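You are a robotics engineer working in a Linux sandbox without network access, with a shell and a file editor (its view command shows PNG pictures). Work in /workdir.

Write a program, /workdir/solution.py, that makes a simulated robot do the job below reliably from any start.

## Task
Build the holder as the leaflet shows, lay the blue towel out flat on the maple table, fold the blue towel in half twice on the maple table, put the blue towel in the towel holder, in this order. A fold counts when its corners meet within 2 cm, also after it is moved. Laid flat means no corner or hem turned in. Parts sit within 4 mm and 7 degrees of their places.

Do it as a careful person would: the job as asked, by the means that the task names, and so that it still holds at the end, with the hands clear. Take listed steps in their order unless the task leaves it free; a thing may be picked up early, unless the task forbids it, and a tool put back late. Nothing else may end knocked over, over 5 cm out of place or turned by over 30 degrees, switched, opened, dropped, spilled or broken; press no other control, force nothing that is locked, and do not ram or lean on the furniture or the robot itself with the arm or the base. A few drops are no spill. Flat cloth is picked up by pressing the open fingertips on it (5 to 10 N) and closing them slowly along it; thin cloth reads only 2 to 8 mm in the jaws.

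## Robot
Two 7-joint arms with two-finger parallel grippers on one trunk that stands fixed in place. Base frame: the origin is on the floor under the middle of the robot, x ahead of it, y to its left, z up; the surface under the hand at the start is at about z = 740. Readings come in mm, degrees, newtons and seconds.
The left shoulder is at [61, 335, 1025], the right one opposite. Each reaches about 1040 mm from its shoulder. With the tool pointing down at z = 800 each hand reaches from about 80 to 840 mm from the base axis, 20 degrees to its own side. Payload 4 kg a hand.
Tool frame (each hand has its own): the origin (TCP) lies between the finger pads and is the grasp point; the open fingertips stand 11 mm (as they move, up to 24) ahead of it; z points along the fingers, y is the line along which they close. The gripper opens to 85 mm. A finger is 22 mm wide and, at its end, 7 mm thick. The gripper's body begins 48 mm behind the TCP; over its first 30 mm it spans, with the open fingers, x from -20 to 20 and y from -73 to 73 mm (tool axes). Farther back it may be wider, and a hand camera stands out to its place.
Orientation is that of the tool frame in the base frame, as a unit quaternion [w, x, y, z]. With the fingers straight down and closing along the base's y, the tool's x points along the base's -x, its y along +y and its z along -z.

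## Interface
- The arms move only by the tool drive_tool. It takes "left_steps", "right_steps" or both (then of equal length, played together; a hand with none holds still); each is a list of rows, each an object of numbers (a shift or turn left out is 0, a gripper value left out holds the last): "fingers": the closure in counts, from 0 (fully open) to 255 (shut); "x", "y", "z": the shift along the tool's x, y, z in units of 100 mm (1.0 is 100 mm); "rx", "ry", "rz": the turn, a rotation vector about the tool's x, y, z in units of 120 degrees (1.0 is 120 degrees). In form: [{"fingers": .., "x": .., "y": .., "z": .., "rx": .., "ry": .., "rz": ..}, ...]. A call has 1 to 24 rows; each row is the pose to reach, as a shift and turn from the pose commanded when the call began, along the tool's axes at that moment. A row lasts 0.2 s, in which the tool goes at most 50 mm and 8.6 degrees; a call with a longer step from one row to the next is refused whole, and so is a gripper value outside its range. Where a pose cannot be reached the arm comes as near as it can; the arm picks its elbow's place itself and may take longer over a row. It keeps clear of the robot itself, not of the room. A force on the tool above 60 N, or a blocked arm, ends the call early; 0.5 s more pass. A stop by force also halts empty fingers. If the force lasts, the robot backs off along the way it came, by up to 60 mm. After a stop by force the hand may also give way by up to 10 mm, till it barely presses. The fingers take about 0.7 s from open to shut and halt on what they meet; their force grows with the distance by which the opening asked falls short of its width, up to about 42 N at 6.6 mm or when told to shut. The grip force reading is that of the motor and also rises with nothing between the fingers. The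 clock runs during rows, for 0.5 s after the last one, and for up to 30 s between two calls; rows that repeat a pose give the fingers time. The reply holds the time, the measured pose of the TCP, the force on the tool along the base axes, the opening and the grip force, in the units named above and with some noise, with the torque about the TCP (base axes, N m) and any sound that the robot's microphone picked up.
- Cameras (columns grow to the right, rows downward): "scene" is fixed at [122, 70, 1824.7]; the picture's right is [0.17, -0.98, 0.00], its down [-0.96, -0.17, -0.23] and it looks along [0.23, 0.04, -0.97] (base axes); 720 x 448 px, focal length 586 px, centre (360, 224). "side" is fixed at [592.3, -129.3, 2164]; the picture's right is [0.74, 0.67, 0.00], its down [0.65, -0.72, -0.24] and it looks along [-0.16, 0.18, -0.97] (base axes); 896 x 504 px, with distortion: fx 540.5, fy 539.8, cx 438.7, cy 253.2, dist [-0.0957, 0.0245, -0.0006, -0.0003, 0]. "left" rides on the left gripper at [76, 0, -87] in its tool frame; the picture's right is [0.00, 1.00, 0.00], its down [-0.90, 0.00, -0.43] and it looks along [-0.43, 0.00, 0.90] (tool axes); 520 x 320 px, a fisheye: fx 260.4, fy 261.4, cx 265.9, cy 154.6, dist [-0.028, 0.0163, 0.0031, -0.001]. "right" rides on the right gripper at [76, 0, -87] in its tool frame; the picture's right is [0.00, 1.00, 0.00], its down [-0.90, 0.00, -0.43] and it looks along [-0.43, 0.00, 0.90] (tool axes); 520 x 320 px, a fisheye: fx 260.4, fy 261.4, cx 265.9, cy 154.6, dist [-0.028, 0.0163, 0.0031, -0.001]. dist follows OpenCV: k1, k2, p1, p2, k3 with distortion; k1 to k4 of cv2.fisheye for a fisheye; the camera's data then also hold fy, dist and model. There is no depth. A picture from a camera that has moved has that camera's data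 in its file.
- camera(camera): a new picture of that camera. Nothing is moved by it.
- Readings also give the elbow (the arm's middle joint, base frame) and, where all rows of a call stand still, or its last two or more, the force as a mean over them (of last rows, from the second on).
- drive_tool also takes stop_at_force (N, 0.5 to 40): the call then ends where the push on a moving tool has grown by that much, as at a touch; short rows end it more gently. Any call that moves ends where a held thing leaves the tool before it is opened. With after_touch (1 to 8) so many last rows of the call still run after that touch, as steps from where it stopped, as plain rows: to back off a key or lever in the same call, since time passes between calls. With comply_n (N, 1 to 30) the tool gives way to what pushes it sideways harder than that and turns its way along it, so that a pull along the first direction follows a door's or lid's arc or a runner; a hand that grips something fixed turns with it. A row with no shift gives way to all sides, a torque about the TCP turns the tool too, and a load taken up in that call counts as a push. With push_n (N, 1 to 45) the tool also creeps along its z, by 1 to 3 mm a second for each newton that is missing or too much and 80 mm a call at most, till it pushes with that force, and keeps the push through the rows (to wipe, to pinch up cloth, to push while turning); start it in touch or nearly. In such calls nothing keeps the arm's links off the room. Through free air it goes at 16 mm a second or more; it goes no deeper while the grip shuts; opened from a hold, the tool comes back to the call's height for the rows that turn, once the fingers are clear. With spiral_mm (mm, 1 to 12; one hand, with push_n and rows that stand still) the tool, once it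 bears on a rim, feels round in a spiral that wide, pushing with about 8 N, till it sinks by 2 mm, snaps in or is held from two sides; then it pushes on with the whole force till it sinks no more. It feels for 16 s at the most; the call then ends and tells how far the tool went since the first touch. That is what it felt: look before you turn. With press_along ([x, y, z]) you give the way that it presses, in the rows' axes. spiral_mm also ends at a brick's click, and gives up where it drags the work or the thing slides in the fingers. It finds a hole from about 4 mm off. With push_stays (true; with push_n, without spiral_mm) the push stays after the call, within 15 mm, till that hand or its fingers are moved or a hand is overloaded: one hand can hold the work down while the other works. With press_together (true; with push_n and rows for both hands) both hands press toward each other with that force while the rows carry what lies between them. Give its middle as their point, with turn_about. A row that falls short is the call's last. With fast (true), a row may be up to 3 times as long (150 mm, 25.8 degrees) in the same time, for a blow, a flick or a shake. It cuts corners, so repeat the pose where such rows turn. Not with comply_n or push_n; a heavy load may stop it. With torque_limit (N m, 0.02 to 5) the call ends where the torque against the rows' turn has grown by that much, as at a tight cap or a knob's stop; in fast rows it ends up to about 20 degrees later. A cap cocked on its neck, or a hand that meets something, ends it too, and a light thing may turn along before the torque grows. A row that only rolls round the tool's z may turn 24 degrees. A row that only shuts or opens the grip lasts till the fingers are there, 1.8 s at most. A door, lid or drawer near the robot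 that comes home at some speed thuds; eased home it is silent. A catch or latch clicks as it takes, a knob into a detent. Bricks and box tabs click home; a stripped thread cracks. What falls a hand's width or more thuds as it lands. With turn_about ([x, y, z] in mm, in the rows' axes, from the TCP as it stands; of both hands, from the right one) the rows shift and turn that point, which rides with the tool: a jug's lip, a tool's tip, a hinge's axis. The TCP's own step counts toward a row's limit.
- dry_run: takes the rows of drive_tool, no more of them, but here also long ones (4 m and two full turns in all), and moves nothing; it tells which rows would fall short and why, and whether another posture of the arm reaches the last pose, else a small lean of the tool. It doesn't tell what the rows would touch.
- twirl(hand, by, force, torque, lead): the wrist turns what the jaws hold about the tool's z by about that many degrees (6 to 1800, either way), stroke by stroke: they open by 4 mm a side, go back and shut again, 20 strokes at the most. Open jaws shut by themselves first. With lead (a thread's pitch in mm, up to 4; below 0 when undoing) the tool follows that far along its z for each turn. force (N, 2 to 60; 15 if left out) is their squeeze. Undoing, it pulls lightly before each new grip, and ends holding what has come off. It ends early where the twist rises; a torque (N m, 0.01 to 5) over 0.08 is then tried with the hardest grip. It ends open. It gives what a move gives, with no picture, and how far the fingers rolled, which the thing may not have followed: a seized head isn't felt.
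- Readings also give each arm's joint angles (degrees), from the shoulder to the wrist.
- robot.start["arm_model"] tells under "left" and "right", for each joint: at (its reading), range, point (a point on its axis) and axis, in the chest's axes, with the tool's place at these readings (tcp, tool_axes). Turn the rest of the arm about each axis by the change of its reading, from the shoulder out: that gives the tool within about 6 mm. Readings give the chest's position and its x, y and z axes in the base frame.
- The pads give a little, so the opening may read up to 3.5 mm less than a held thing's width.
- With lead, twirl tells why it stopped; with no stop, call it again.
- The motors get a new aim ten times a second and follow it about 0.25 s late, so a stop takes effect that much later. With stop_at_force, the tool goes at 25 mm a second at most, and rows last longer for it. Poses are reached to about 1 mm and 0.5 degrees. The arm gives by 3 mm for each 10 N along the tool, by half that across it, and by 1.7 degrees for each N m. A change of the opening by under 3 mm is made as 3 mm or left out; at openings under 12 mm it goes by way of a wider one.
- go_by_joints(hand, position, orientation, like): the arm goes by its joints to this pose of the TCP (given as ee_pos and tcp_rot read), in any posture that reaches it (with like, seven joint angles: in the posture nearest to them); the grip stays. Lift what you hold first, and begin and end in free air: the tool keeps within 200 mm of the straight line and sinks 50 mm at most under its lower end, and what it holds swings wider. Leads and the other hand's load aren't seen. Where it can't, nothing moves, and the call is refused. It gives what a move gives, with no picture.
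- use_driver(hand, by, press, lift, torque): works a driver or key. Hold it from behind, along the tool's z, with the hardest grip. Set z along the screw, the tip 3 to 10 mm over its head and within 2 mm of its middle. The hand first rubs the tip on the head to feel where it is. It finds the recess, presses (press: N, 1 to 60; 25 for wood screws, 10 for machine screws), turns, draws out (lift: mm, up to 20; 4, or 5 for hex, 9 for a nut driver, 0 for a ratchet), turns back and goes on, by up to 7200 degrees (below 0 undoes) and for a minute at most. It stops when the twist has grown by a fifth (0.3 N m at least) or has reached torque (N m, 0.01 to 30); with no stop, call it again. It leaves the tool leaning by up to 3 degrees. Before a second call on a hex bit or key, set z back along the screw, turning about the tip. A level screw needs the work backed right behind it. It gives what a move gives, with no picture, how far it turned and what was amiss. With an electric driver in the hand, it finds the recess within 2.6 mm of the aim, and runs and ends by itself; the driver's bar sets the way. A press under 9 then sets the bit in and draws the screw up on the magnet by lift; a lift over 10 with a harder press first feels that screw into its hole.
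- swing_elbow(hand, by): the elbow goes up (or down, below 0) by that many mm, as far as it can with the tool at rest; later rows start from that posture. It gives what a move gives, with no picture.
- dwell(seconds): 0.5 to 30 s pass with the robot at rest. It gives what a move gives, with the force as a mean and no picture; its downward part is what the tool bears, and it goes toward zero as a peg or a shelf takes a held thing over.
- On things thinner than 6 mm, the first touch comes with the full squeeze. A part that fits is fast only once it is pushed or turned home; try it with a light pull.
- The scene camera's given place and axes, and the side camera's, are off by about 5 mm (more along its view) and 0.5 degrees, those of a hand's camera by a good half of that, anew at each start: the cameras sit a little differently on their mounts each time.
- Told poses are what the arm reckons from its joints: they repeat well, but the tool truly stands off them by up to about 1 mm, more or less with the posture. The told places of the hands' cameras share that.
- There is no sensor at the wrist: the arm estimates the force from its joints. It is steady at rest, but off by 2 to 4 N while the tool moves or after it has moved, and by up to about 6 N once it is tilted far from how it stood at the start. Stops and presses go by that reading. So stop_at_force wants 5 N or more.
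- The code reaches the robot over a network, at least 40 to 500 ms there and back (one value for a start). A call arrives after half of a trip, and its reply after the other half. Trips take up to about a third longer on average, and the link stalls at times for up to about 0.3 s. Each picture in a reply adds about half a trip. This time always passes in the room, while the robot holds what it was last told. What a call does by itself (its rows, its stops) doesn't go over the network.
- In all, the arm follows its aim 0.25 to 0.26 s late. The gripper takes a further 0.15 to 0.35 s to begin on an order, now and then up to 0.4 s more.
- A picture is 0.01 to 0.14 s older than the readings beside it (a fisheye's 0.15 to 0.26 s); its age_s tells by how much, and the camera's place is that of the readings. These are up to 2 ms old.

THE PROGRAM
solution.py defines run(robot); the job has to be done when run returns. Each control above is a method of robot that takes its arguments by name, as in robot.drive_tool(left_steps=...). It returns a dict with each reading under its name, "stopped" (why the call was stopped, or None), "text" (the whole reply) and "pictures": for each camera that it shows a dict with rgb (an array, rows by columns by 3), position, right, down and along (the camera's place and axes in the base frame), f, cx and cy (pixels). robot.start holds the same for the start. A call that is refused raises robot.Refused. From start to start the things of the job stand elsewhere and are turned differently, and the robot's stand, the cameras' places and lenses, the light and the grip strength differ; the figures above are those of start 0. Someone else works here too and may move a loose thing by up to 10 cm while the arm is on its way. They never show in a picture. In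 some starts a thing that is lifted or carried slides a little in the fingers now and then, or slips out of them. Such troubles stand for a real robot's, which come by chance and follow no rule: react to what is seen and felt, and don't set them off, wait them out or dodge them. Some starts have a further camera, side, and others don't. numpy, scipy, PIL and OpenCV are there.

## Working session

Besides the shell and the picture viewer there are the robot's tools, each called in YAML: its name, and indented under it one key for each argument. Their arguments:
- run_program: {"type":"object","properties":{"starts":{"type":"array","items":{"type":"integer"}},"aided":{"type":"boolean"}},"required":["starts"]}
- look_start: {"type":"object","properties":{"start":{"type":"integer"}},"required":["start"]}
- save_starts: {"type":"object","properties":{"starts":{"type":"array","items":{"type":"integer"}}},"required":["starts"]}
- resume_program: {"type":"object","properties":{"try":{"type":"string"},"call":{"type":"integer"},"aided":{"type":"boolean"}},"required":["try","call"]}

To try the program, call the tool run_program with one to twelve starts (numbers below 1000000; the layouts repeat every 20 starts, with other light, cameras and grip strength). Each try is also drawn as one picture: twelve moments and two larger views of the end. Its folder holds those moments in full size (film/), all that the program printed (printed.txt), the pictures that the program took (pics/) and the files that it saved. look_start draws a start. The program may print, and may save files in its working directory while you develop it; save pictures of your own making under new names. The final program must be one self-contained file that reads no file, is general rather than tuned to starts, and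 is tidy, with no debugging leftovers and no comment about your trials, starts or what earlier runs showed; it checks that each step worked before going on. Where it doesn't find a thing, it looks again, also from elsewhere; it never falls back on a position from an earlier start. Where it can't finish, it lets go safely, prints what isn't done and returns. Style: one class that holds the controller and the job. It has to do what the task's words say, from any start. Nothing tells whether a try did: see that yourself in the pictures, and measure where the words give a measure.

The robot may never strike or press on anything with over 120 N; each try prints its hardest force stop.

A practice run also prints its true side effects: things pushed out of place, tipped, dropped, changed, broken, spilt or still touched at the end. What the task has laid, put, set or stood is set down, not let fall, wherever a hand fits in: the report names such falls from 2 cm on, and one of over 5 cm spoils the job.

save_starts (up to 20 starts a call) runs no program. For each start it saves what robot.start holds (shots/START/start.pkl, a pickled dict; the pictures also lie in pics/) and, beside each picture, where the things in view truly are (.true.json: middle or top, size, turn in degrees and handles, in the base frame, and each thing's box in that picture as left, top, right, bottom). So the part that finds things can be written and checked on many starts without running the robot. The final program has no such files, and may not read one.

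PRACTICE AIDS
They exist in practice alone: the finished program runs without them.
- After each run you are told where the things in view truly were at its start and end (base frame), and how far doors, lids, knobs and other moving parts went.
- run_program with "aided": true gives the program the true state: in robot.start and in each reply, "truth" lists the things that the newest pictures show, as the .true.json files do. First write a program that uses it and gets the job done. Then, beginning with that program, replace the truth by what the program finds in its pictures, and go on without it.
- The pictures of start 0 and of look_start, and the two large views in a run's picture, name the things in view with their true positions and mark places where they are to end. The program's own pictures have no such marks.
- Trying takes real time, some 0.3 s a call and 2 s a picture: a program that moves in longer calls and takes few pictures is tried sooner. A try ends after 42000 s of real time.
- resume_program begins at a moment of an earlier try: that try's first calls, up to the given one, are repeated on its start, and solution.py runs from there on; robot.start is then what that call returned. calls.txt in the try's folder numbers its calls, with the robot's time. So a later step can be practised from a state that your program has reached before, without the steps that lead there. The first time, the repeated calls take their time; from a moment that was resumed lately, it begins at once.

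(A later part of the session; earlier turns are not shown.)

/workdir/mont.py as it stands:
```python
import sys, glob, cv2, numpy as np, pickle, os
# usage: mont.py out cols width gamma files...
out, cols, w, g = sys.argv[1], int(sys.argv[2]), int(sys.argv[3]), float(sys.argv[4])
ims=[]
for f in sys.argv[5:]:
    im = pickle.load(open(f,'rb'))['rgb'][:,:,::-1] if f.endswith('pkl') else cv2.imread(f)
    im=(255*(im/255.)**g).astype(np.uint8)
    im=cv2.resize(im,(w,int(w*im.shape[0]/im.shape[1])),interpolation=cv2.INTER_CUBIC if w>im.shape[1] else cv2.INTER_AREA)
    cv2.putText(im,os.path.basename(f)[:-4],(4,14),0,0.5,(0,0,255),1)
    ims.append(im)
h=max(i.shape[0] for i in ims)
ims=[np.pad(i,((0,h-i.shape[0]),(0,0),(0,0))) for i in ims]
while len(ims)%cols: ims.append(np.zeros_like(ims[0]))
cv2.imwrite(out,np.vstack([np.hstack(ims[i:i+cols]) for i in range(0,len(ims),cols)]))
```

View /workdir/v/a.png

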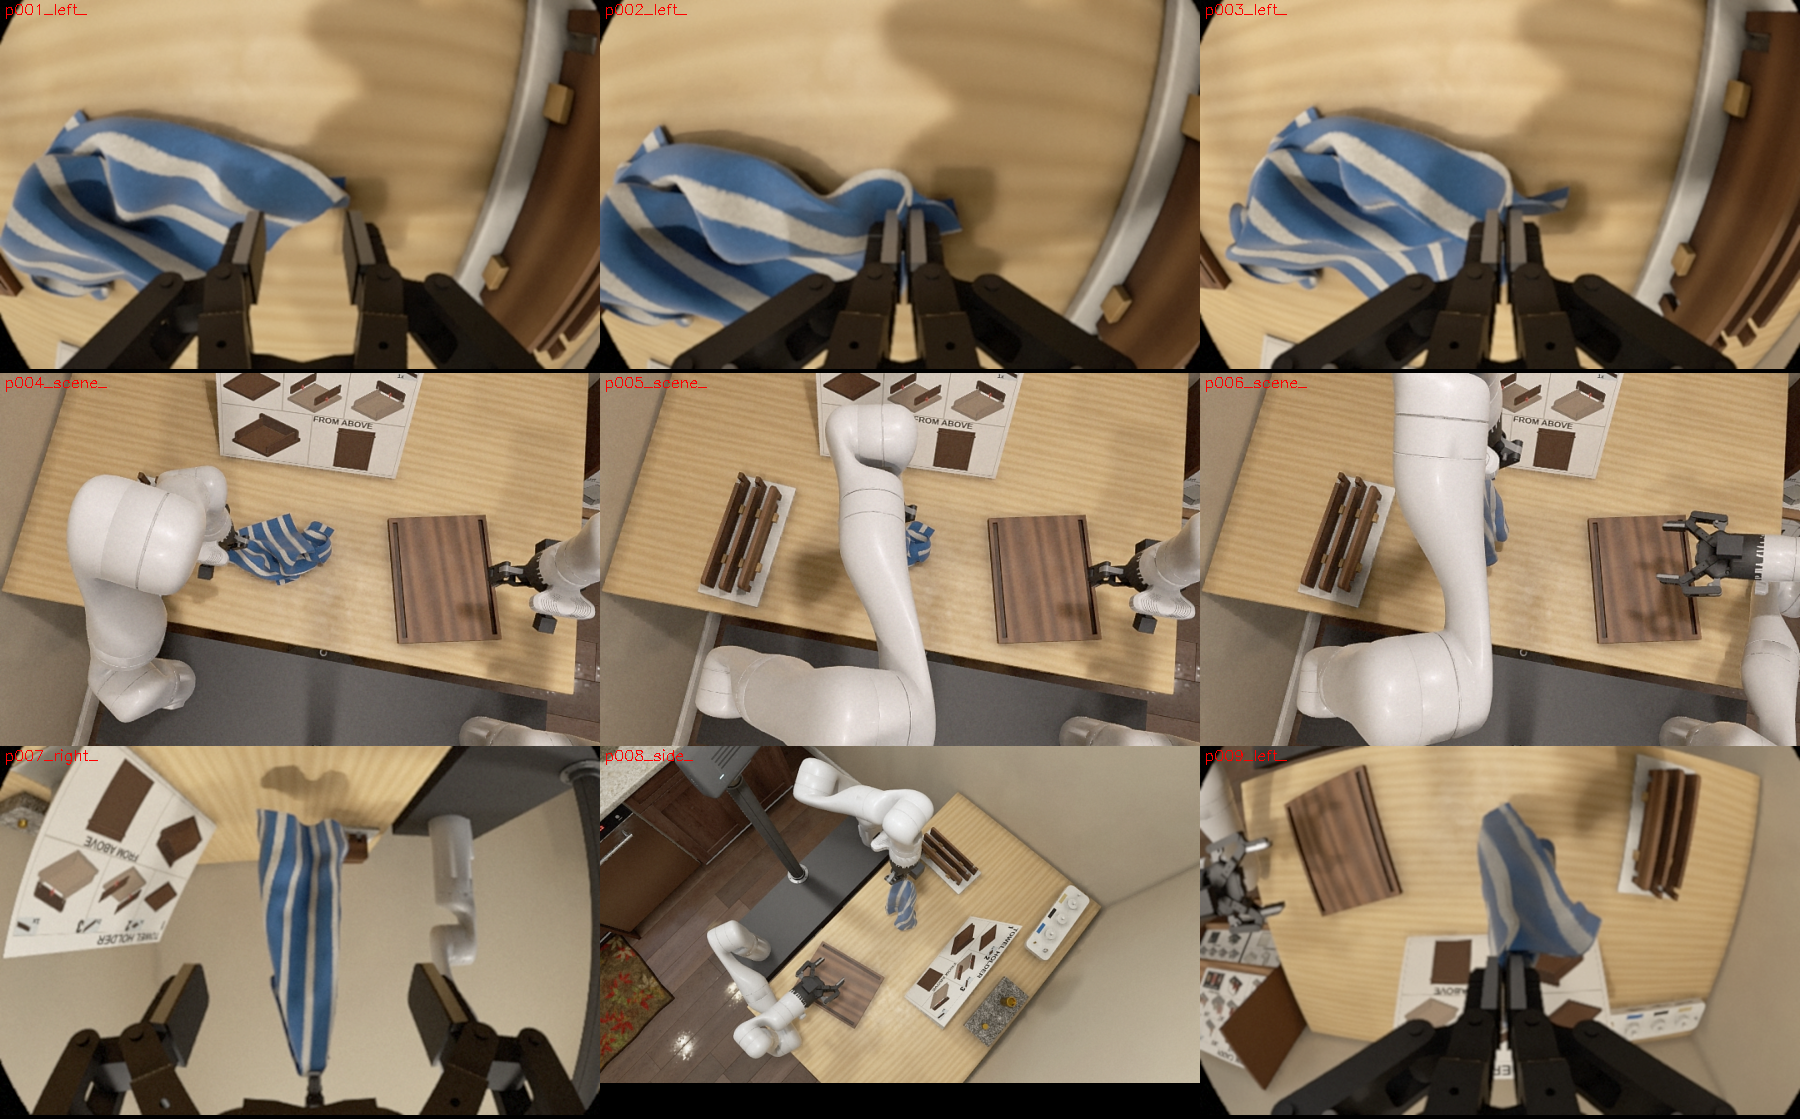

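View /workdir/runs/003_start0/film.png

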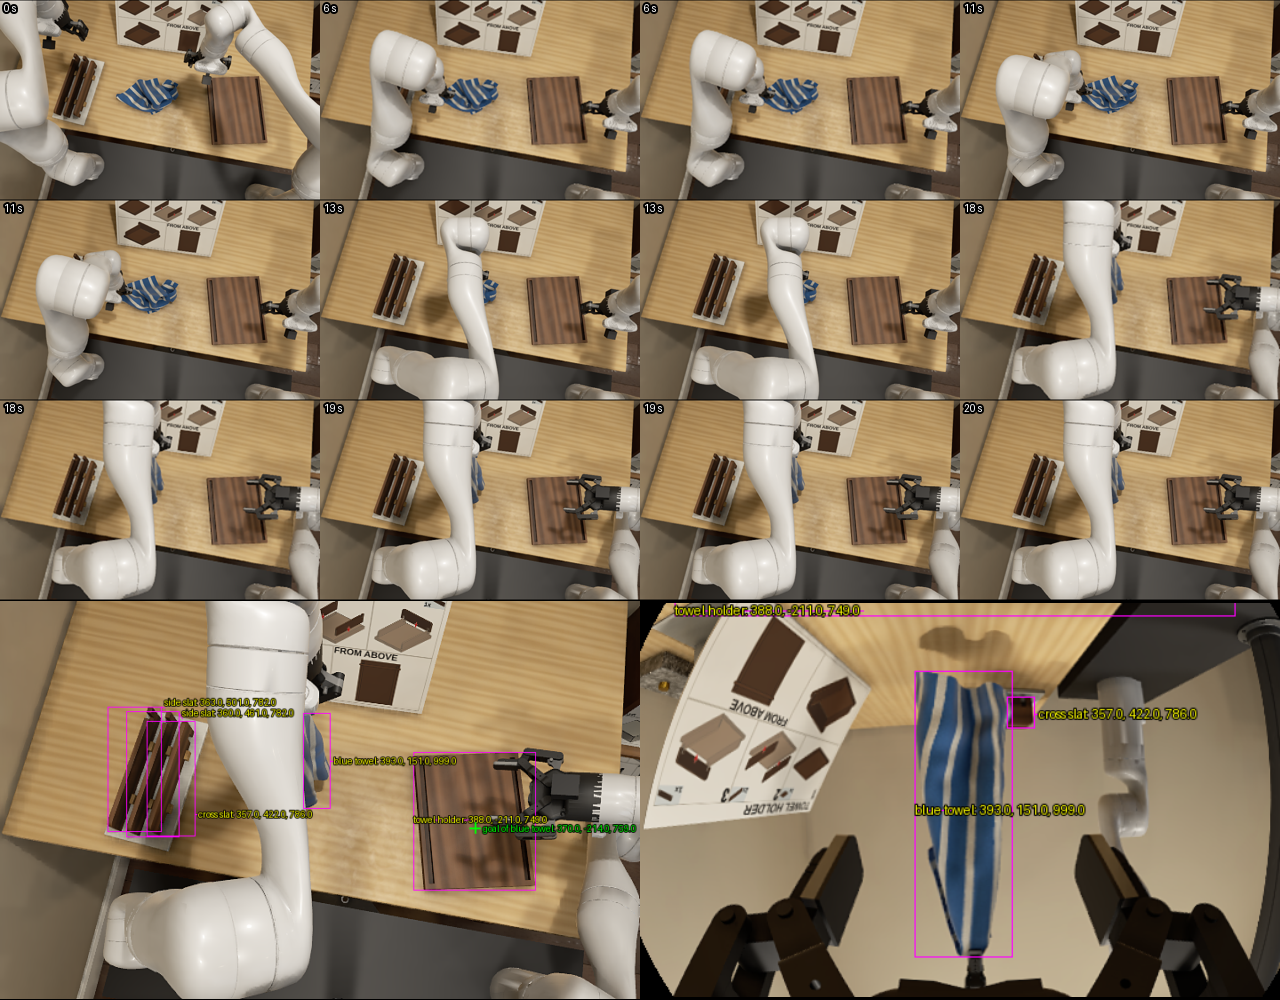

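```bash
cd /workdir; cat > base.py <<'E'
import numpy as np, cv2, time, pickle
from scipy.spatial.transform import Rotation as Rot
HANDS = ('left', 'right')

def frame(a):
    """yaw, pitch, roll; pitch>0 points the fingers away from the camera's side"""
    return Rot.from_euler('ZXY', [a[0], a[2], 180 - a[1]], degrees=True).as_matrix()

class Base:
    def __init__(s, robot):
        s.robot = robot; s.r = robot.start; s.n = 0; s.T = time.time()
        if 'left_ee_pos' not in s.r: s.r = robot.dwell(seconds=0.5)
        s.cmd = {}; s.ang = {}
        for h in HANDS:
            s.cmd[h] = (s.pos(h), s.rot(h)); s.ang[h] = s.angles(h)
    def angles(s, h):
        R = s.rot(h) @ np.diag([-1., 1, -1])
        y, r, p = Rot.from_matrix(R).as_euler('ZXY', degrees=True)
        q7 = s.r[h + '_joint angles'][6] * (1 if h == 'left' else -1)
        guess = -180 - q7
        return np.array([y + 360 * round((guess - y) / 360), -p, r])
    def pos(s, h): return np.array(s.r[h + '_ee_pos'], float)
    def rot(s, h):
        w, x, y, z = s.r[h + '_tcp_rot']; return Rot.from_quat([x, y, z, w]).as_matrix()
    def force(s, h): return np.array(s.r[h + '_contact_force'], float)
    def width(s, h): return s.r[h + '_grip_width']
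    def follow(s, paths, **k):
        n = len(next(iter(paths.values())))
        for i in range(0, n, 24):
            rows = {}
            for h, path in paths.items():
                p0, R0 = s.cmd[h]; rr = []
                for p, a, f in path[i:i + 24]:
                    d = R0.T @ (p - p0) / 100; v = Rot.from_matrix(R0.T @ frame(a)).as_rotvec(degrees=True) / 120
                    r = dict(zip(('x', 'y', 'z', 'rx', 'ry', 'rz'), map(float, (*d, *v))))
                    if f is not None: r['fingers'] = float(np.clip(f, 0, 255))
                    rr.append(r)
                rows[h + '_steps'] = rr
            s.r = s.robot.drive_tool(**rows, **k)
            for h, path in paths.items():
                p, a, f = path[i:i + 24][-1]; R = frame(a)
                off = np.linalg.norm(s.pos(h) - p); ao = np.degrees(Rot.from_matrix(R.T @ s.rot(h)).magnitude())
                if s.r['stopped'] or off > 2.5 or ao > 1.5 or 'push_n' in k:
                    if not s.r['stopped'] and 'push_n' not in k: print('   SHORT', h, off, ao, s.r[h + '_joint angles'], [l for l in s.r['text'].split('\n') if ': [' not in l][1:])
                    s.cmd[h] = (s.pos(h), R if ao < 1.5 else s.rot(h))
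                else: s.cmd[h] = (np.array(p, float), R)
                s.ang[h] = np.array(a, float) if ao < 1.5 else s.angles(h)
            if s.r['stopped']: break
        return s.r
    def move(s, step=45.0, turn=8.0, hold=0, **k):
        goals = {h: k.pop(h) for h in HANDS if h in k}
        n = 1; G = {}
        for h, g in goals.items():
            g = list(g) + [None] * (3 - len(g))
            p = s.cmd[h][0] if g[0] is None else np.asarray(g[0], float)
            a = s.ang[h] if g[1] is None else np.array((list(np.atleast_1d(g[1])) + [0, 0])[:3], float)
            G[h] = (p, a, g[2]); da = a - s.ang[h]
            n = max(n, int(np.ceil(np.linalg.norm(p - s.cmd[h][0]) / step)), int(np.ceil(np.linalg.norm(da) / turn)))
        paths = {h: [(s.cmd[h][0] + (p - s.cmd[h][0]) * min(i / n, 1), s.ang[h] + (a - s.ang[h]) * min(i / n, 1), f) for i in range(1, n + 1 + hold)] for h, (p, a, f) in G.items()}
        return s.follow(paths, **k)
    def grip(s, hs, fs, **k):
        return s.follow({h: [(s.cmd[h][0], s.ang[h], f) for f in fs] for h in ([hs] if isinstance(hs, str) else hs)}, **k)
    def snap(s, cam, tag=''):
        r = s.robot.camera(camera=cam); c = dict(r['pictures'][cam]); s.n += 1
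        c['reading'] = {k: v for k, v in s.r.items() if k not in ('pictures', 'text', 'arm_model')}
        if 'truth' in r: c['truth'] = r['truth']; s.r['truth'] = r['truth']
        pickle.dump(c, open(f'p{s.n:03d}_{cam}_{tag}.pkl', 'wb'))
        return c
    def say(s, tag, hs=HANDS):
        print(tag, 't', s.r['clock'], f'({time.time()-s.T:.0f})', (s.r['stopped'] or '')[:50], *[f"{h[0]}: {s.r[h+'_ee_pos']} F{s.r[h+'_contact_force']} w{s.r[h+'_grip_width']}" for h in hs], flush=True)
    def towel(s):
        for t in s.r.get('truth', []):
            if t['name'] == 'blue towel': return t
    def tw(s):
        t = s.towel(); print('   towel', t and {k: t[k] for k in t if k in ('own_corners', 'top_z', 'lies_open')}, flush=True)
        return t and np.array(t['own_corners'])
    def pinch(s, h, xy, yaw, op=150, push=7):
        s.move(**{h: ([*xy, 800], yaw, op)})
        s.move(**{h: ([*xy, 771], yaw, op)})
        s.grip(h, [op] * 3 + list(np.linspace(op, 255, 8)), push_n=push); s.say('pinch', [h])
E
cat > e3.py <<'E'
def run(robot):
    b = Base(robot)
    b.move(left=([356,285,900],-90), right=([460,143,900],-10)); b.say('over')
    b.snap('left'); b.snap('right')
    b.pinch('left',[356,285],-90,120)
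    b.pinch('right',[456,143],0,150)
    b.snap('left'); b.snap('right')
    b.move(left=([356,285,820],),right=([456,143,820],),step=25); b.snap('left'); b.snap('right'); b.tw()
    b.move(left=([270,200,1000],-135),right=([470,130,1000],-20),step=30); b.say('a')
    b.move(left=([265,140,1200],-180),right=([480,140,1200],-10),step=30); b.say('a')
    b.snap('scene');b.snap('side'); b.snap('left'); b.snap('right'); b.tw()
    b.move(left=([265,20,1170],),right=([480,20,1170],),step=30); b.say('a')
    b.move(left=([265,120,1000],),right=([480,120,1000],),step=30); b.say('a')
    b.snap('side'); b.tw()
    b.move(left=([265,270,790],),right=([480,270,790],),step=30); b.say('a')
    b.snap('side'); b.tw()
    b.move(left=([265,330,772],),right=([480,330,772],),step=20); b.say('a')
    b.snap('side'); b.tw()
    b.grip(HANDS,[150,150])
    b.move(left=([265,330,850],),right=([480,330,850],)); b.say('a')
    b.move(left=([300,450,1000],-180),right=([420,-150,1000],-10)); b.say('a')
    b.snap('scene');b.snap('side'); b.tw()
    b.move(left=([400,140,1000],(-180,-20)),right=([420,-300,1000],-10)); b.say('a')
    b.snap('left')
E
cat base.py e3.py > solution.py
```

```text
(no output)
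```

run_program:
  starts: [0]
  aided: true

```text
start 0: the program ran to its end; ended at 47 s after 34 calls; force stops 0; side effects: dish towel is still touched; picture: runs/004_start0/film.png
truly, at the start (base frame, mm): towel holder middle [388.0, -211.0, 749.0], turned -78.0 degrees; side slat middle [363.0, 501.0, 782.0], turned -94.0 degrees; side slat middle [360.0, 461.0, 782.0], turned -94.0 degrees; cross slat middle [357.0, 422.0, 786.0], turned -94.0 degrees; blue towel middle [382.0, 136.0, 761.0], its own corners [[458.0, 46.0, 741.0], [402.0, 133.0, 741.0], [352.0, 297.0, 741.0], [470.0, 141.0, 741.0]], 27% lying open; maple table top [585.0, 120.0, 740.0], turned -90.0 degrees; towel holder top [370.0, -214.0, 759.0], turned -78.0 degrees; towel holder leaflet middle [696.0, 138.0, 873.0], turned -88.0 degrees; slat board middle [360.0, 461.0, 754.0], turned -94.0 degrees
truly, at the end (base frame, mm): towel holder middle [388.0, -211.0, 749.0], turned -78.0 degrees; side slat middle [363.0, 501.0, 782.0], turned -94.0 degrees; side slat middle [360.0, 461.0, 782.0], turned -94.0 degrees; cross slat middle [357.0, 422.0, 786.0], turned -94.0 degrees; blue towel middle [213.0, 125.0, 753.0], its own corners [[203.0, 13.0, 751.0], [228.0, 32.0, 741.0], [255.0, 288.0, 741.0], [299.0, 128.0, 742.0]], 29% lying open; maple table top [585.0, 120.0, 740.0], turned -90.0 degrees; towel holder top [370.0, -214.0, 759.0], turned -78.0 degrees; towel holder leaflet middle [696.0, 138.0, 873.0], turned -88.0 degrees; slat board middle [360.0, 461.0, 754.0], turned -94.0 degrees
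s the arm can: row 1 (row 1: joint 4 at its end (1 is at the shoulder); short by 13.0 mm and 0.0 degrees)']
   SHORT right 60.809949843755014 0.47205565407842615 [55.1, 83.6, -0.1, 1.6, 0.3, 94.4, 110.1] ['left_grip_width: 12.9', 'left_finger_force: 38.0', 'left hand out of reach, approached as far as the arm can: row 1 (row 1: joint 4 at its end (1 is at the shoulder); short by 10.0 mm and 0.0 degrees)', 'right_grip_width: 0.0', 'right_finger_force: 33.6', 'right hand out of reach, approached as far as the arm can: row 1 (row 1: joint 4 at its end (1 is at the shoulder); short by 13.0 mm and 0.0 degrees)']
a t 35.6 (188)  l: [267.1, 268.4, 799.9] F[-0.1, -0.7, -1.1] w12.9 r: [479.8, 271.5, 788.6] F[-0.6, 0.2, -0.3] w0.0
   towel {'top_z': 805.0, 'own_corners': [[203.0, 13.0, 751.0], [228.0, 32.0, 741.0], [273.0, 277.0, 776.0], [299.0, 128.0, 742.0]], 'lies_open': 0.28}
   SHORT left 38.76918879729106 0.8262920873764785 [-45.3, 56.1, -92.9, 144.2, 66.0, 64.8, -113.5] ['left_grip_width: 34.8', 'left_finger_force: 0.1', 'right_grip_width: 34.8', 'right_finger_force: 0.0', 'right hand out of reach, approached as far as the arm can: row 1 (row 1: joint 4 at its end (1 is at the shoulder); short by 39.0 mm and 0.0 degrees)']
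   SHORT right 81.19297999211508 0.6678461326113916 [55.2, 83.6, -0.1, 1.2, 0.3, 94.5, 110.0] ['left_grip_width: 34.8', 'left_finger_force: 0.1', 'right_grip_width: 34.8', 'right_finger_force: 0.0', 'right hand out of reach, approached as far as the arm can: row 1 (row 1: joint 4 at its end (1 is at the shoulder); short by 39.0 mm and 0.0 degrees)']
a t 39.1 (202)  l: [266.7, 299.6, 826.0] F[-0.1, -1.7, -1.8] w34.8 r: [479.4, 273.7, 791.5] F[-0.4, 0.1, -0.1] w34.8
   SHORT right 2.619160170741722 0.7690146664015002 [23.3, 15.1, -3.8, 98.2, 1.1, 66.1, 142.6] ['left_grip_width: 34.8', 'left_finger_force: 0.0', 'right_grip_width: 34.8', 'right_finger_force: 0.0']
a t 43.5 (216)  l: [301.6, 448.7, 1000.2] F[-0.5, -0.8, -1.5] w34.8 r: [419.4, -151.1, 997.7] F[-0.5, -0.2, -0.1] w34.8
   towel {'top_z': 777.0, 'own_corners': [[203.0, 13.0, 751.0], [228.0, 32.0, 741.0], [255.0, 288.0, 741.0], [299.0, 128.0, 742.0]], 'lies_open': 0.29}
   SHORT left 4.075536774462947 0.9629320797503035 [-24.6, 30.9, -91.0, 113.2, 53.4, 68.8, -85.8] ['left_grip_width: 34.8', 'left_finger_force: 0.0', 'right_grip_width: 34.8', 'right_finger_force: 0.0']
a t 46.4 (227)  l: [401.2, 138.1, 996.6] F[-0.8, 0.1, -0.7] w34.8 r: [419.9, -299.7, 998.1] F[1.5, -0.4, 0.3] w34.8
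```

```bash
cd /workdir; cut -c1-260 runs/004_start0/printed.txt | head -24; python3 mont.py v/a.png 3 600 0.8 runs/004_start0/p00*pkl runs/004_start0/p01[016]*pkl
```

```text
over t 3.0 (4)  l: [355.7, 284.8, 899.2] F[-0.8, 1.0, -1.7] w85.1 r: [460.0, 143.5, 899.2] F[1.0, -0.4, -0.9] w85.1
pinch t 9.7 (31)  l: [355.9, 284.6, 764.3] F[-1.0, -2.3, 8.8] w12.9
pinch t 16.0 (73)  r: [457.4, 143.8, 765.1] F[0.5, 0.3, 6.8] w0.0
   SHORT right 5.44885309033015 0.25623408857394514 [46.0, 54.3, -8.5, 64.2, 7.7, 62.2, 125.4] ['left_grip_width: 12.9', 'left_finger_force: 39.4', 'right_grip_width: 0.0', 'right_finger_force: 34.1']
   towel {'top_z': 822.0, 'own_corners': [[459.0, 46.0, 741.0], [403.0, 133.0, 741.0], [350.0, 293.0, 794.0], [475.0, 155.0, 742.0]], 'lies_open': 0.25}
a t 20.6 (104)  l: [269.6, 199.9, 998.0] F[-0.6, -1.2, -2.8] w12.9 r: [470.1, 130.1, 1000.3] F[1.9, -0.3, -0.2] w0.0
   SHORT left 91.21518513931763 19.2287575814105 [33.3, -7.0, -4.1, 100.7, -0.5, 86.1, -56.5] ['left_grip_width: 12.9', 'left_finger_force: 38.7', 'right_grip_width: 0.0', 'right_finger_force: 33.9', 'right hand out of reach, approached as far as the arm can: 
   SHORT right 95.95149816443727 4.938589329367032 [47.8, 55.6, -4.6, 5.7, 4.1, 118.5, 116.6] ['left_grip_width: 12.9', 'left_finger_force: 38.7', 'right_grip_width: 0.0', 'right_finger_force: 33.9', 'right hand out of reach, approached as far as the arm can: 
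a t 22.2 (112)  l: [266.4, 166.4, 1112.7] F[-1.2, -1.0, -1.3] w12.9 r: [474.8, 135.4, 1104.3] F[0.3, 0.2, 0.4] w0.0
   towel {'top_z': 1118.0, 'own_corners': [[242.0, 86.0, 747.0], [274.0, 144.0, 749.0], [273.0, 175.0, 1089.0], [296.0, 200.0, 924.0]], 'lies_open': 0.12}
a t 25.3 (132)  l: [265.9, 18.8, 1168.4] F[0.4, -0.8, -0.8] w12.9 r: [479.5, 19.5, 1170.7] F[0.6, 0.2, 0.4] w0.0
a t 27.4 (143)  l: [265.1, 120.2, 998.6] F[-0.7, -1.9, 0.5] w12.9 r: [480.6, 119.7, 1001.1] F[0.7, -0.7, 0.6] w0.0
   towel {'top_z': 1005.0, 'own_corners': [[208.0, 15.0, 744.0], [229.0, 32.0, 741.0], [271.0, 129.0, 975.0], [310.0, 123.0, 808.0]], 'lies_open': 0.14}
   SHORT left 16.06673582281108 0.3240992356656831 [-32.2, 57.3, -85.9, 145.2, 72.9, 61.4, -126.7] ['left_grip_width: 12.9', 'left_finger_force: 38.0', 'left hand out of reach, approached as far as the arm can: row 9 (row 9: joint 4 at its end (1 is at the sho
a t 34.2 (179)  l: [265.2, 260.7, 803.1] F[-1.2, -2.2, -0.8] w12.9 r: [480.6, 268.8, 789.6] F[-0.8, 0.6, 0.4] w0.0
   towel {'top_z': 808.0, 'own_corners': [[203.0, 13.0, 751.0], [228.0, 32.0, 741.0], [271.0, 269.0, 780.0], [299.0, 128.0, 743.0]], 'lies_open': 0.27}
   SHORT left 67.6563374710751 0.9857035363339609 [-33.8, 58.7, -85.8, 144.9, 73.1, 62.6, -124.8] ['left_grip_width: 12.9', 'left_finger_force: 38.0', 'left hand out of reach, approached as far as the arm can: row 1 (row 1: joint 4 at its end (1 is at the shou
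   SHORT right 60.809949843755014 0.47205565407842615 [55.1, 83.6, -0.1, 1.6, 0.3, 94.4, 110.1] ['left_grip_width: 12.9', 'left_finger_force: 38.0', 'left hand out of reach, approached as far as the arm can: row 1 (row 1: joint 4 at its end (1 is at the should
a t 35.6 (188)  l: [267.1, 268.4, 799.9] F[-0.1, -0.7, -1.1] w12.9 r: [479.8, 271.5, 788.6] F[-0.6, 0.2, -0.3] w0.0
   towel {'top_z': 805.0, 'own_corners': [[203.0, 13.0, 751.0], [228.0, 32.0, 741.0], [273.0, 277.0, 776.0], [299.0, 128.0, 742.0]], 'lies_open': 0.28}
   SHORT left 38.76918879729106 0.8262920873764785 [-45.3, 56.1, -92.9, 144.2, 66.0, 64.8, -113.5] ['left_grip_width: 34.8', 'left_finger_force: 0.1', 'right_grip_width: 34.8', 'right_finger_force: 0.0', 'right hand out of reach, approached as far as the arm c
   SHORT right 81.19297999211508 0.6678461326113916 [55.2, 83.6, -0.1, 1.2, 0.3, 94.5, 110.0] ['left_grip_width: 34.8', 'left_finger_force: 0.1', 'right_grip_width: 34.8', 'right_finger_force: 0.0', 'right hand out of reach, approached as far as the arm can: r
a t 39.1 (202)  l: [266.7, 299.6, 826.0] F[-0.1, -1.7, -1.8] w34.8 r: [479.4, 273.7, 791.5] F[-0.4, 0.1, -0.1] w34.8
   SHORT right 2.619160170741722 0.7690146664015002 [23.3, 15.1, -3.8, 98.2, 1.1, 66.1, 142.6] ['left_grip_width: 34.8', 'left_finger_force: 0.0', 'right_grip_width: 34.8', 'right_finger_force: 0.0']
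```

View /workdir/v/a.png

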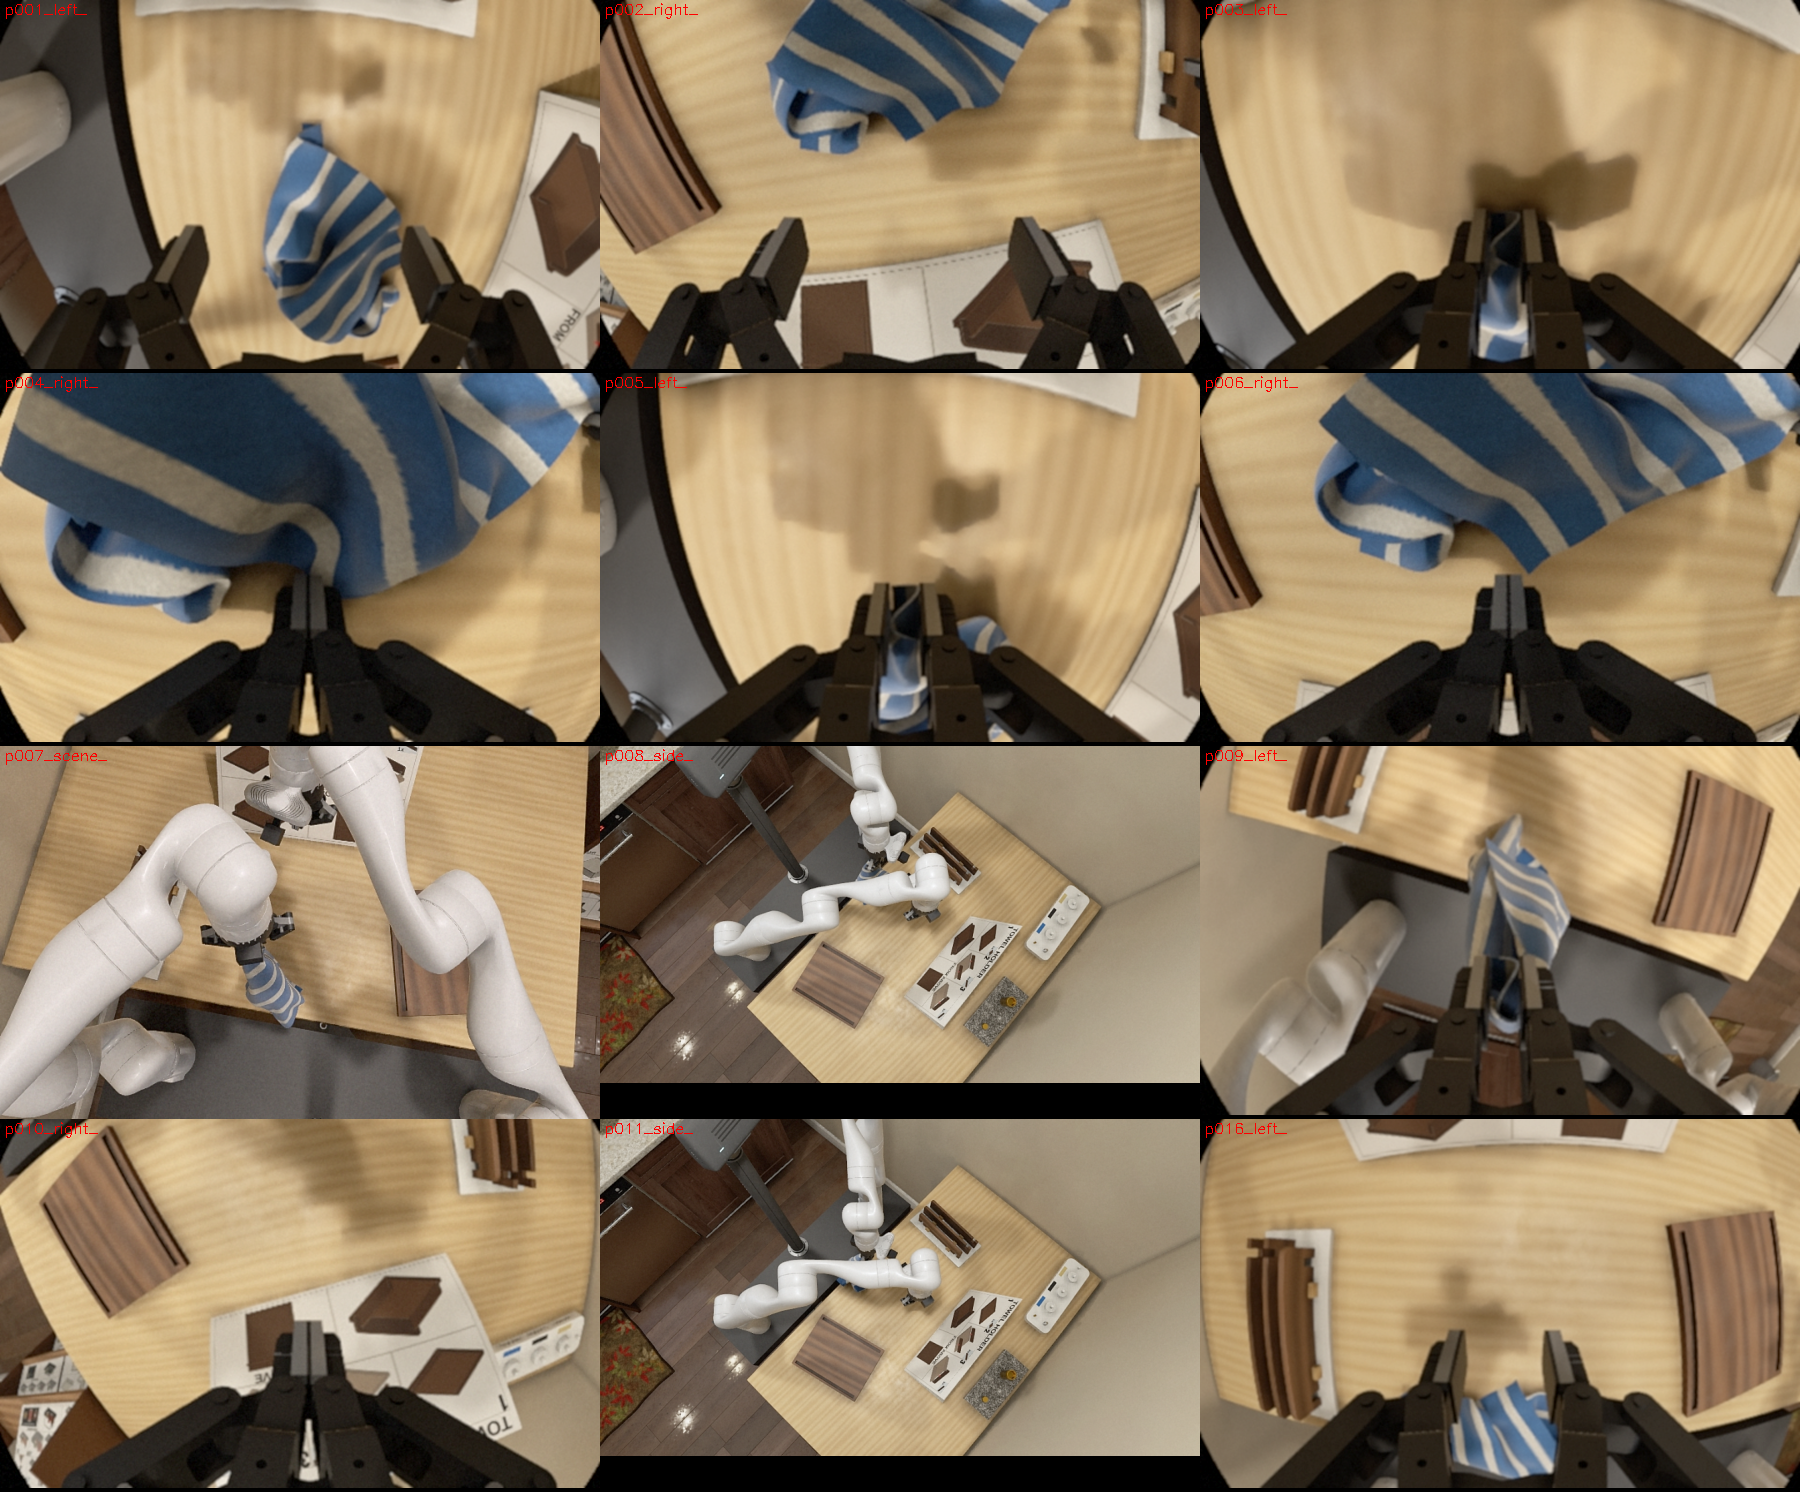

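```bash
cd /workdir; head -14 runs/004_start0/calls.txt; cat > e4.py <<'E'
def run(robot):
    b = Base(robot)
    print(b.ang)
    b.pinch('right',[445,141],0,110)
    b.snap('right')
    b.move(left=([356,285,820],),right=([445,141,820],),step=25); b.snap('right'); b.tw()
    if b.width('right')<0.5: return
    b.move(left=([360,270,950],-90),right=([420,100,950],-20),step=30); b.say('a')
    b.move(left=([500,240,1140],-90),right=([500,30,1140],(-30,20)),step=30); b.say('a')
    b.snap('scene');b.snap('side'); b.snap('left'); b.snap('right'); b.tw()
    b.move(left=([400,240,1000],),right=([400,30,1000],(-30,10)),step=30); b.say('a')
    b.move(left=([300,220,900],(-90,0,15)),right=([300,10,900],(-30,0)),step=30); b.say('a')
    b.snap('side'); b.tw()
    b.move(left=([210,220,785],(-90,0,25)),right=([210,10,785],),step=30); b.say('a')
    b.snap('side'); b.tw()
    b.grip(HANDS,[150,150])
    b.move(left=([210,220,850],),right=([210,10,850],)); b.say('a')
    b.move(left=([400,450,1000],-180),right=([420,-150,1000],-10)); b.say('a')
    b.snap('scene');b.snap('side'); b.tw()
    b.move(left=([400,140,1000],(-180,-20)),right=([420,-300,1000],-10)); b.say('a')
    b.snap('left')
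E
cat base.py e4.py > solution.py
python3 -c "
from base import *
print(frame([-90,0,25])[:,2], frame([0,20,0])[:,2])"
```

```text
1 3.0 s drive_tool
2 3.2 s camera
3 3.5 s camera
4 4.8 s drive_tool
5 5.7 s drive_tool
6 9.7 s drive_tool
7 11.5 s drive_tool
8 12.5 s drive_tool
9 16.0 s drive_tool
10 16.1 s camera
11 16.4 s camera
12 17.8 s drive_tool
13 17.9 s camera
14 18.2 s camera
[ 4.22618262e-01 -8.32667268e-17 -9.06307787e-01] [ 0.34202014  0.         -0.93969262]
```

```bash
cd /workdir; sed -i 's/(-90,0,15)/(-90,0,-10)/; s/(-90,0,25)/(-90,0,-22)/' e4.py; cat base.py e4.py > solution.py
```

```text
(no output)
```

resume_program:
  try: "004_start0"
  call: 6
  aided: true

```text
start 0: the program ran to its end; ended at 18 s after 6 calls; force stops 0; side effects: dish towel is still touched; picture: runs/005_start0/film.png
truly, at the start (base frame, mm): towel holder middle [388.0, -211.0, 749.0], turned -78.0 degrees; side slat middle [363.0, 501.0, 782.0], turned -94.0 degrees; side slat middle [360.0, 461.0, 782.0], turned -94.0 degrees; cross slat middle [357.0, 422.0, 786.0], turned -94.0 degrees; blue towel middle [382.0, 136.0, 761.0], its own corners [[458.0, 46.0, 741.0], [402.0, 133.0, 741.0], [352.0, 297.0, 741.0], [470.0, 141.0, 741.0]], 27% lying open; maple table top [585.0, 120.0, 740.0], turned -90.0 degrees; towel holder top [370.0, -214.0, 759.0], turned -78.0 degrees; towel holder leaflet middle [696.0, 138.0, 873.0], turned -88.0 degrees; slat board middle [360.0, 461.0, 754.0], turned -94.0 degrees
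truly, at the end (base frame, mm): towel holder middle [388.0, -211.0, 749.0], turned -78.0 degrees; side slat middle [363.0, 501.0, 782.0], turned -94.0 degrees; side slat middle [360.0, 461.0, 782.0], turned -94.0 degrees; cross slat middle [357.0, 422.0, 786.0], turned -94.0 degrees; blue towel middle [381.0, 150.0, 765.0], its own corners [[473.0, 73.0, 741.0], [399.0, 144.0, 741.0], [351.0, 293.0, 794.0], [471.0, 161.0, 741.0]], 24% lying open; maple table top [585.0, 120.0, 740.0], turned -90.0 degrees; towel holder top [370.0, -214.0, 759.0], turned -78.0 degrees; slat board middle [360.0, 461.0, 754.0], turned -94.0 degrees; towel holder leaflet middle [696.0, 138.0, 873.0], turned -88.0 degrees
{'left': array([-8.98378614e+01,  8.11551972e-02,  8.09258644e-02]), 'right': array([-9.8704237 , -0.24812246,  0.20867813])}
pinch t 16.6 (40)  r: [446.1, 140.2, 766.3] F[0.2, -1.1, 7.9] w0.0
   SHORT left 2.549509756796368 1.890943859673668e-14 [15.4, 23.1, 9.0, 131.9, -8.2, 25.4, -89.7] ['left_grip_width: 12.9', 'left_finger_force: 39.2', 'right_grip_width: 0.0', 'right_finger_force: 31.1']
   SHORT right 4.333589736004105 0.6170884657200036 [47.0, 53.2, -8.4, 66.4, 8.2, 61.2, 123.5] ['left_grip_width: 12.9', 'left_finger_force: 39.2', 'right_grip_width: 0.0', 'right_finger_force: 31.1']
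   towel {'top_z': 822.0, 'own_corners': [[473.0, 73.0, 741.0], [399.0, 144.0, 741.0], [351.0, 293.0, 794.0], [471.0, 161.0, 741.0]], 'lies_open': 0.24}
```

```bash
cd /workdir; python3 mont.py v/a.png 2 800 0.8 runs/005_start0/p00*pkl
```

```text
(no output)
```

View /workdir/v/a.png

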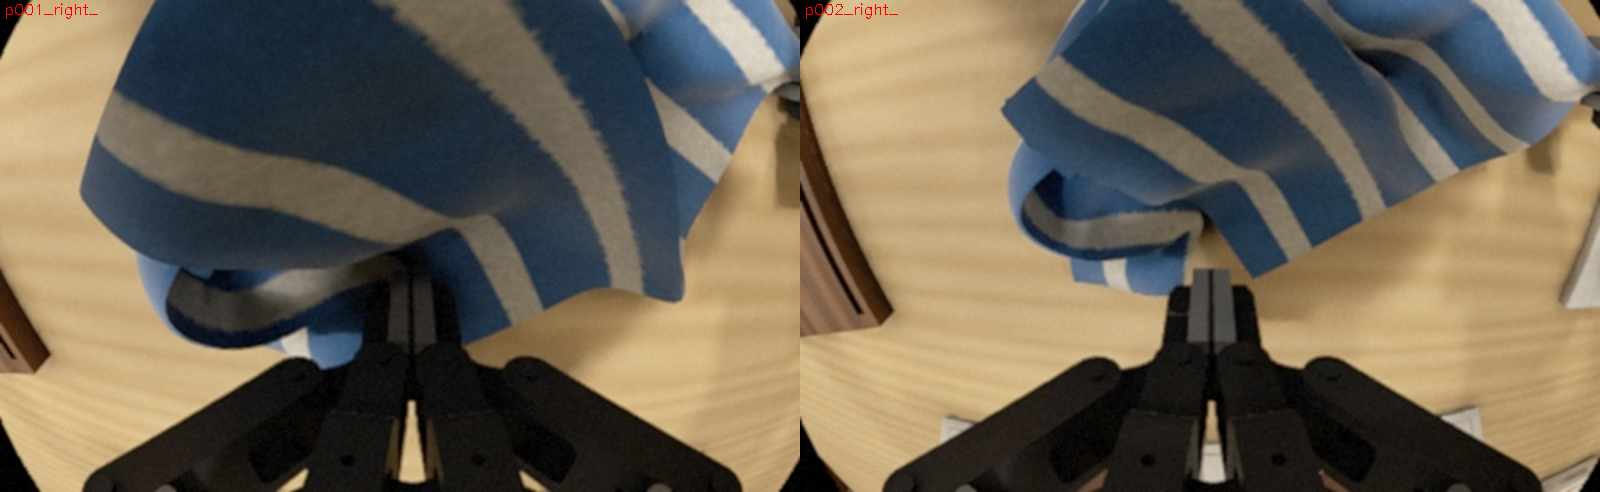

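```bash
cd /workdir; cat > e5.py <<'E'
def run(robot):
    b = Base(robot)
    b.move(right=([440,-150,950],(-90,0,0),0),left=([356,285,900],))
    b.move(left=([400,200,1180],-90),right=([400,-100,1000],(-90,-70,0)),step=30); b.say('a')
    b.r=robot.dwell(seconds=1.5)
    b.snap('right'); C=b.tw(); print(b.r['right_joint angles'])
    c=C[3]
    b.move(right=(c+[0,-120,30],(-90,-70,0)),step=30); b.say('a')
    b.snap('right'); C=b.tw()
    b.snap('scene'); b.snap('left')
E
cat base.py e5.py > solution.py
```

```text
(no output)
```

resume_program:
  try: "004_start0"
  call: 6
  aided: true

```text
start 0: the program ran to its end; ended at 21 s after 8 calls; force stops 0; side effects: dish towel is still touched; picture: runs/006_start0/film.png
truly, at the start (base frame, mm): towel holder middle [388.0, -211.0, 749.0], turned -78.0 degrees; side slat middle [363.0, 501.0, 782.0], turned -94.0 degrees; side slat middle [360.0, 461.0, 782.0], turned -94.0 degrees; cross slat middle [357.0, 422.0, 786.0], turned -94.0 degrees; blue towel middle [382.0, 136.0, 761.0], its own corners [[458.0, 46.0, 741.0], [402.0, 133.0, 741.0], [352.0, 297.0, 741.0], [470.0, 141.0, 741.0]], 27% lying open; maple table top [585.0, 120.0, 740.0], turned -90.0 degrees; towel holder top [370.0, -214.0, 759.0], turned -78.0 degrees; towel holder leaflet middle [696.0, 138.0, 873.0], turned -88.0 degrees; slat board middle [360.0, 461.0, 754.0], turned -94.0 degrees
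truly, at the end (base frame, mm): towel holder middle [388.0, -211.0, 749.0], turned -78.0 degrees; side slat middle [363.0, 501.0, 782.0], turned -94.0 degrees; side slat middle [360.0, 461.0, 782.0], turned -94.0 degrees; cross slat middle [357.0, 422.0, 786.0], turned -94.0 degrees; blue towel middle [398.0, 171.0, 963.0], its own corners [[379.0, 155.0, 741.0], [403.0, 145.0, 816.0], [394.0, 207.0, 1154.0], [412.0, 246.0, 990.0]], 10% lying open; maple table top [585.0, 120.0, 740.0], turned -90.0 degrees; towel holder top [370.0, -214.0, 759.0], turned -78.0 degrees; towel holder leaflet middle [696.0, 138.0, 873.0], turned -88.0 degrees; slat board middle [360.0, 461.0, 754.0], turned -94.0 degrees
a t 15.5 (31)  l: [400.1, 199.4, 1177.6] F[-1.7, 0.2, -0.8] w12.9 r: [399.0, -99.1, 1000.9] F[1.7, -1.1, -2.2] w85.1
   towel {'top_z': 1183.0, 'own_corners': [[379.0, 155.0, 741.0], [405.0, 147.0, 816.0], [394.0, 207.0, 1154.0], [411.0, 246.0, 990.0]], 'lies_open': 0.1}
[-8.1, 29.2, 2.7, 125.0, -72.6, 77.1, 154.6]
a t 20.2 (56)  l: [400.1, 199.6, 1177.1] F[-2.0, 1.1, -0.1] w12.9 r: [410.7, 127.5, 1020.6] F[2.2, -2.2, -1.1] w85.1
   towel {'top_z': 1183.0, 'own_corners': [[379.0, 155.0, 741.0], [403.0, 145.0, 816.0], [394.0, 207.0, 1154.0], [412.0, 246.0, 990.0]], 'lies_open': 0.1}
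```

```bash
cd /workdir; python3 mont.py v/a.png 2 700 0.8 runs/006_start0/p00*pkl; cat runs/006_start0/calls.txt
```

```text
1 3.0 s drive_tool
2 3.2 s camera
3 3.5 s camera
4 4.8 s drive_tool
5 5.7 s drive_tool
6 9.7 s drive_tool
7 12.7 s drive_tool
8 15.5 s drive_tool
9 17.6 s dwell
10 17.8 s camera
11 20.2 s drive_tool
12 20.3 s camera
13 20.6 s camera
14 20.8 s camera
```

View /workdir/v/a.png

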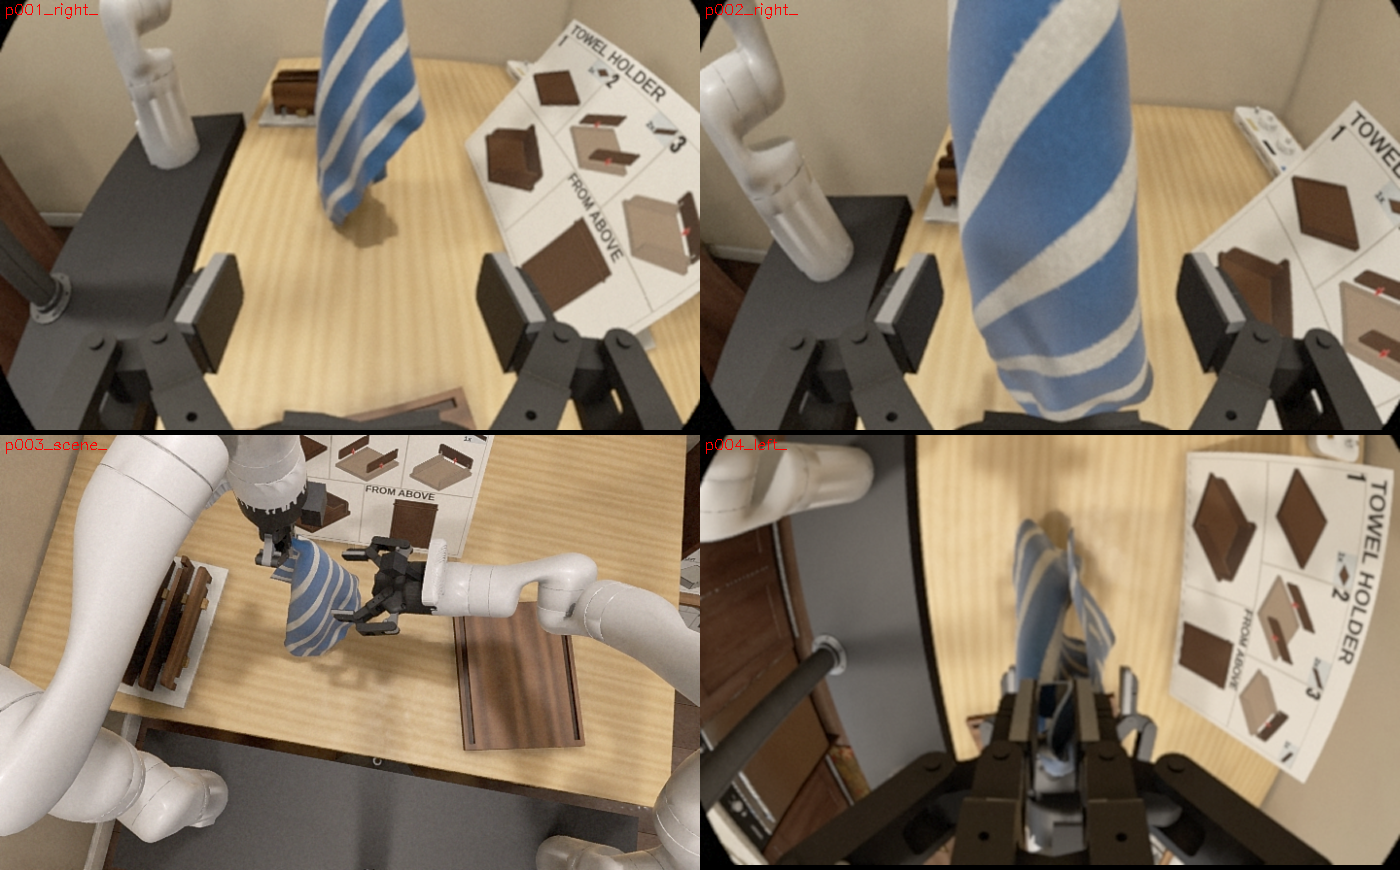

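```bash
cd /workdir; cat > e5.py <<'E'
def run(robot):
    b = Base(robot)
    b.move(left=([400,200,1200],-250),right=([400,-50,1020],(-90,-70,0)),step=30,turn=8); b.say('a')
    b.r=robot.dwell(seconds=1)
    b.snap('right'); C=b.tw()
    c=C[3]
    b.move(right=(c+[0,-70,30],(-90,-75,0)),step=30); b.say('a')
    b.snap('right'); C=b.tw(); c=C[3]
    b.move(right=(c+[0,0,12],(-90,-75,0)),step=20); b.say('a')
    b.snap('right')
    b.grip('right',[100,200,255,255]); b.say('g'); b.snap('right'); b.tw()
    if b.width('right')<0.3: return
    b.move(left=([400,230,1170],-250),right=([400,60,1170],(-90,-60,0)),step=30); b.say('a')
    b.snap('scene'); b.snap('side'); b.tw()
E
cat base.py e5.py > solution.py
```

```text
(no output)
```

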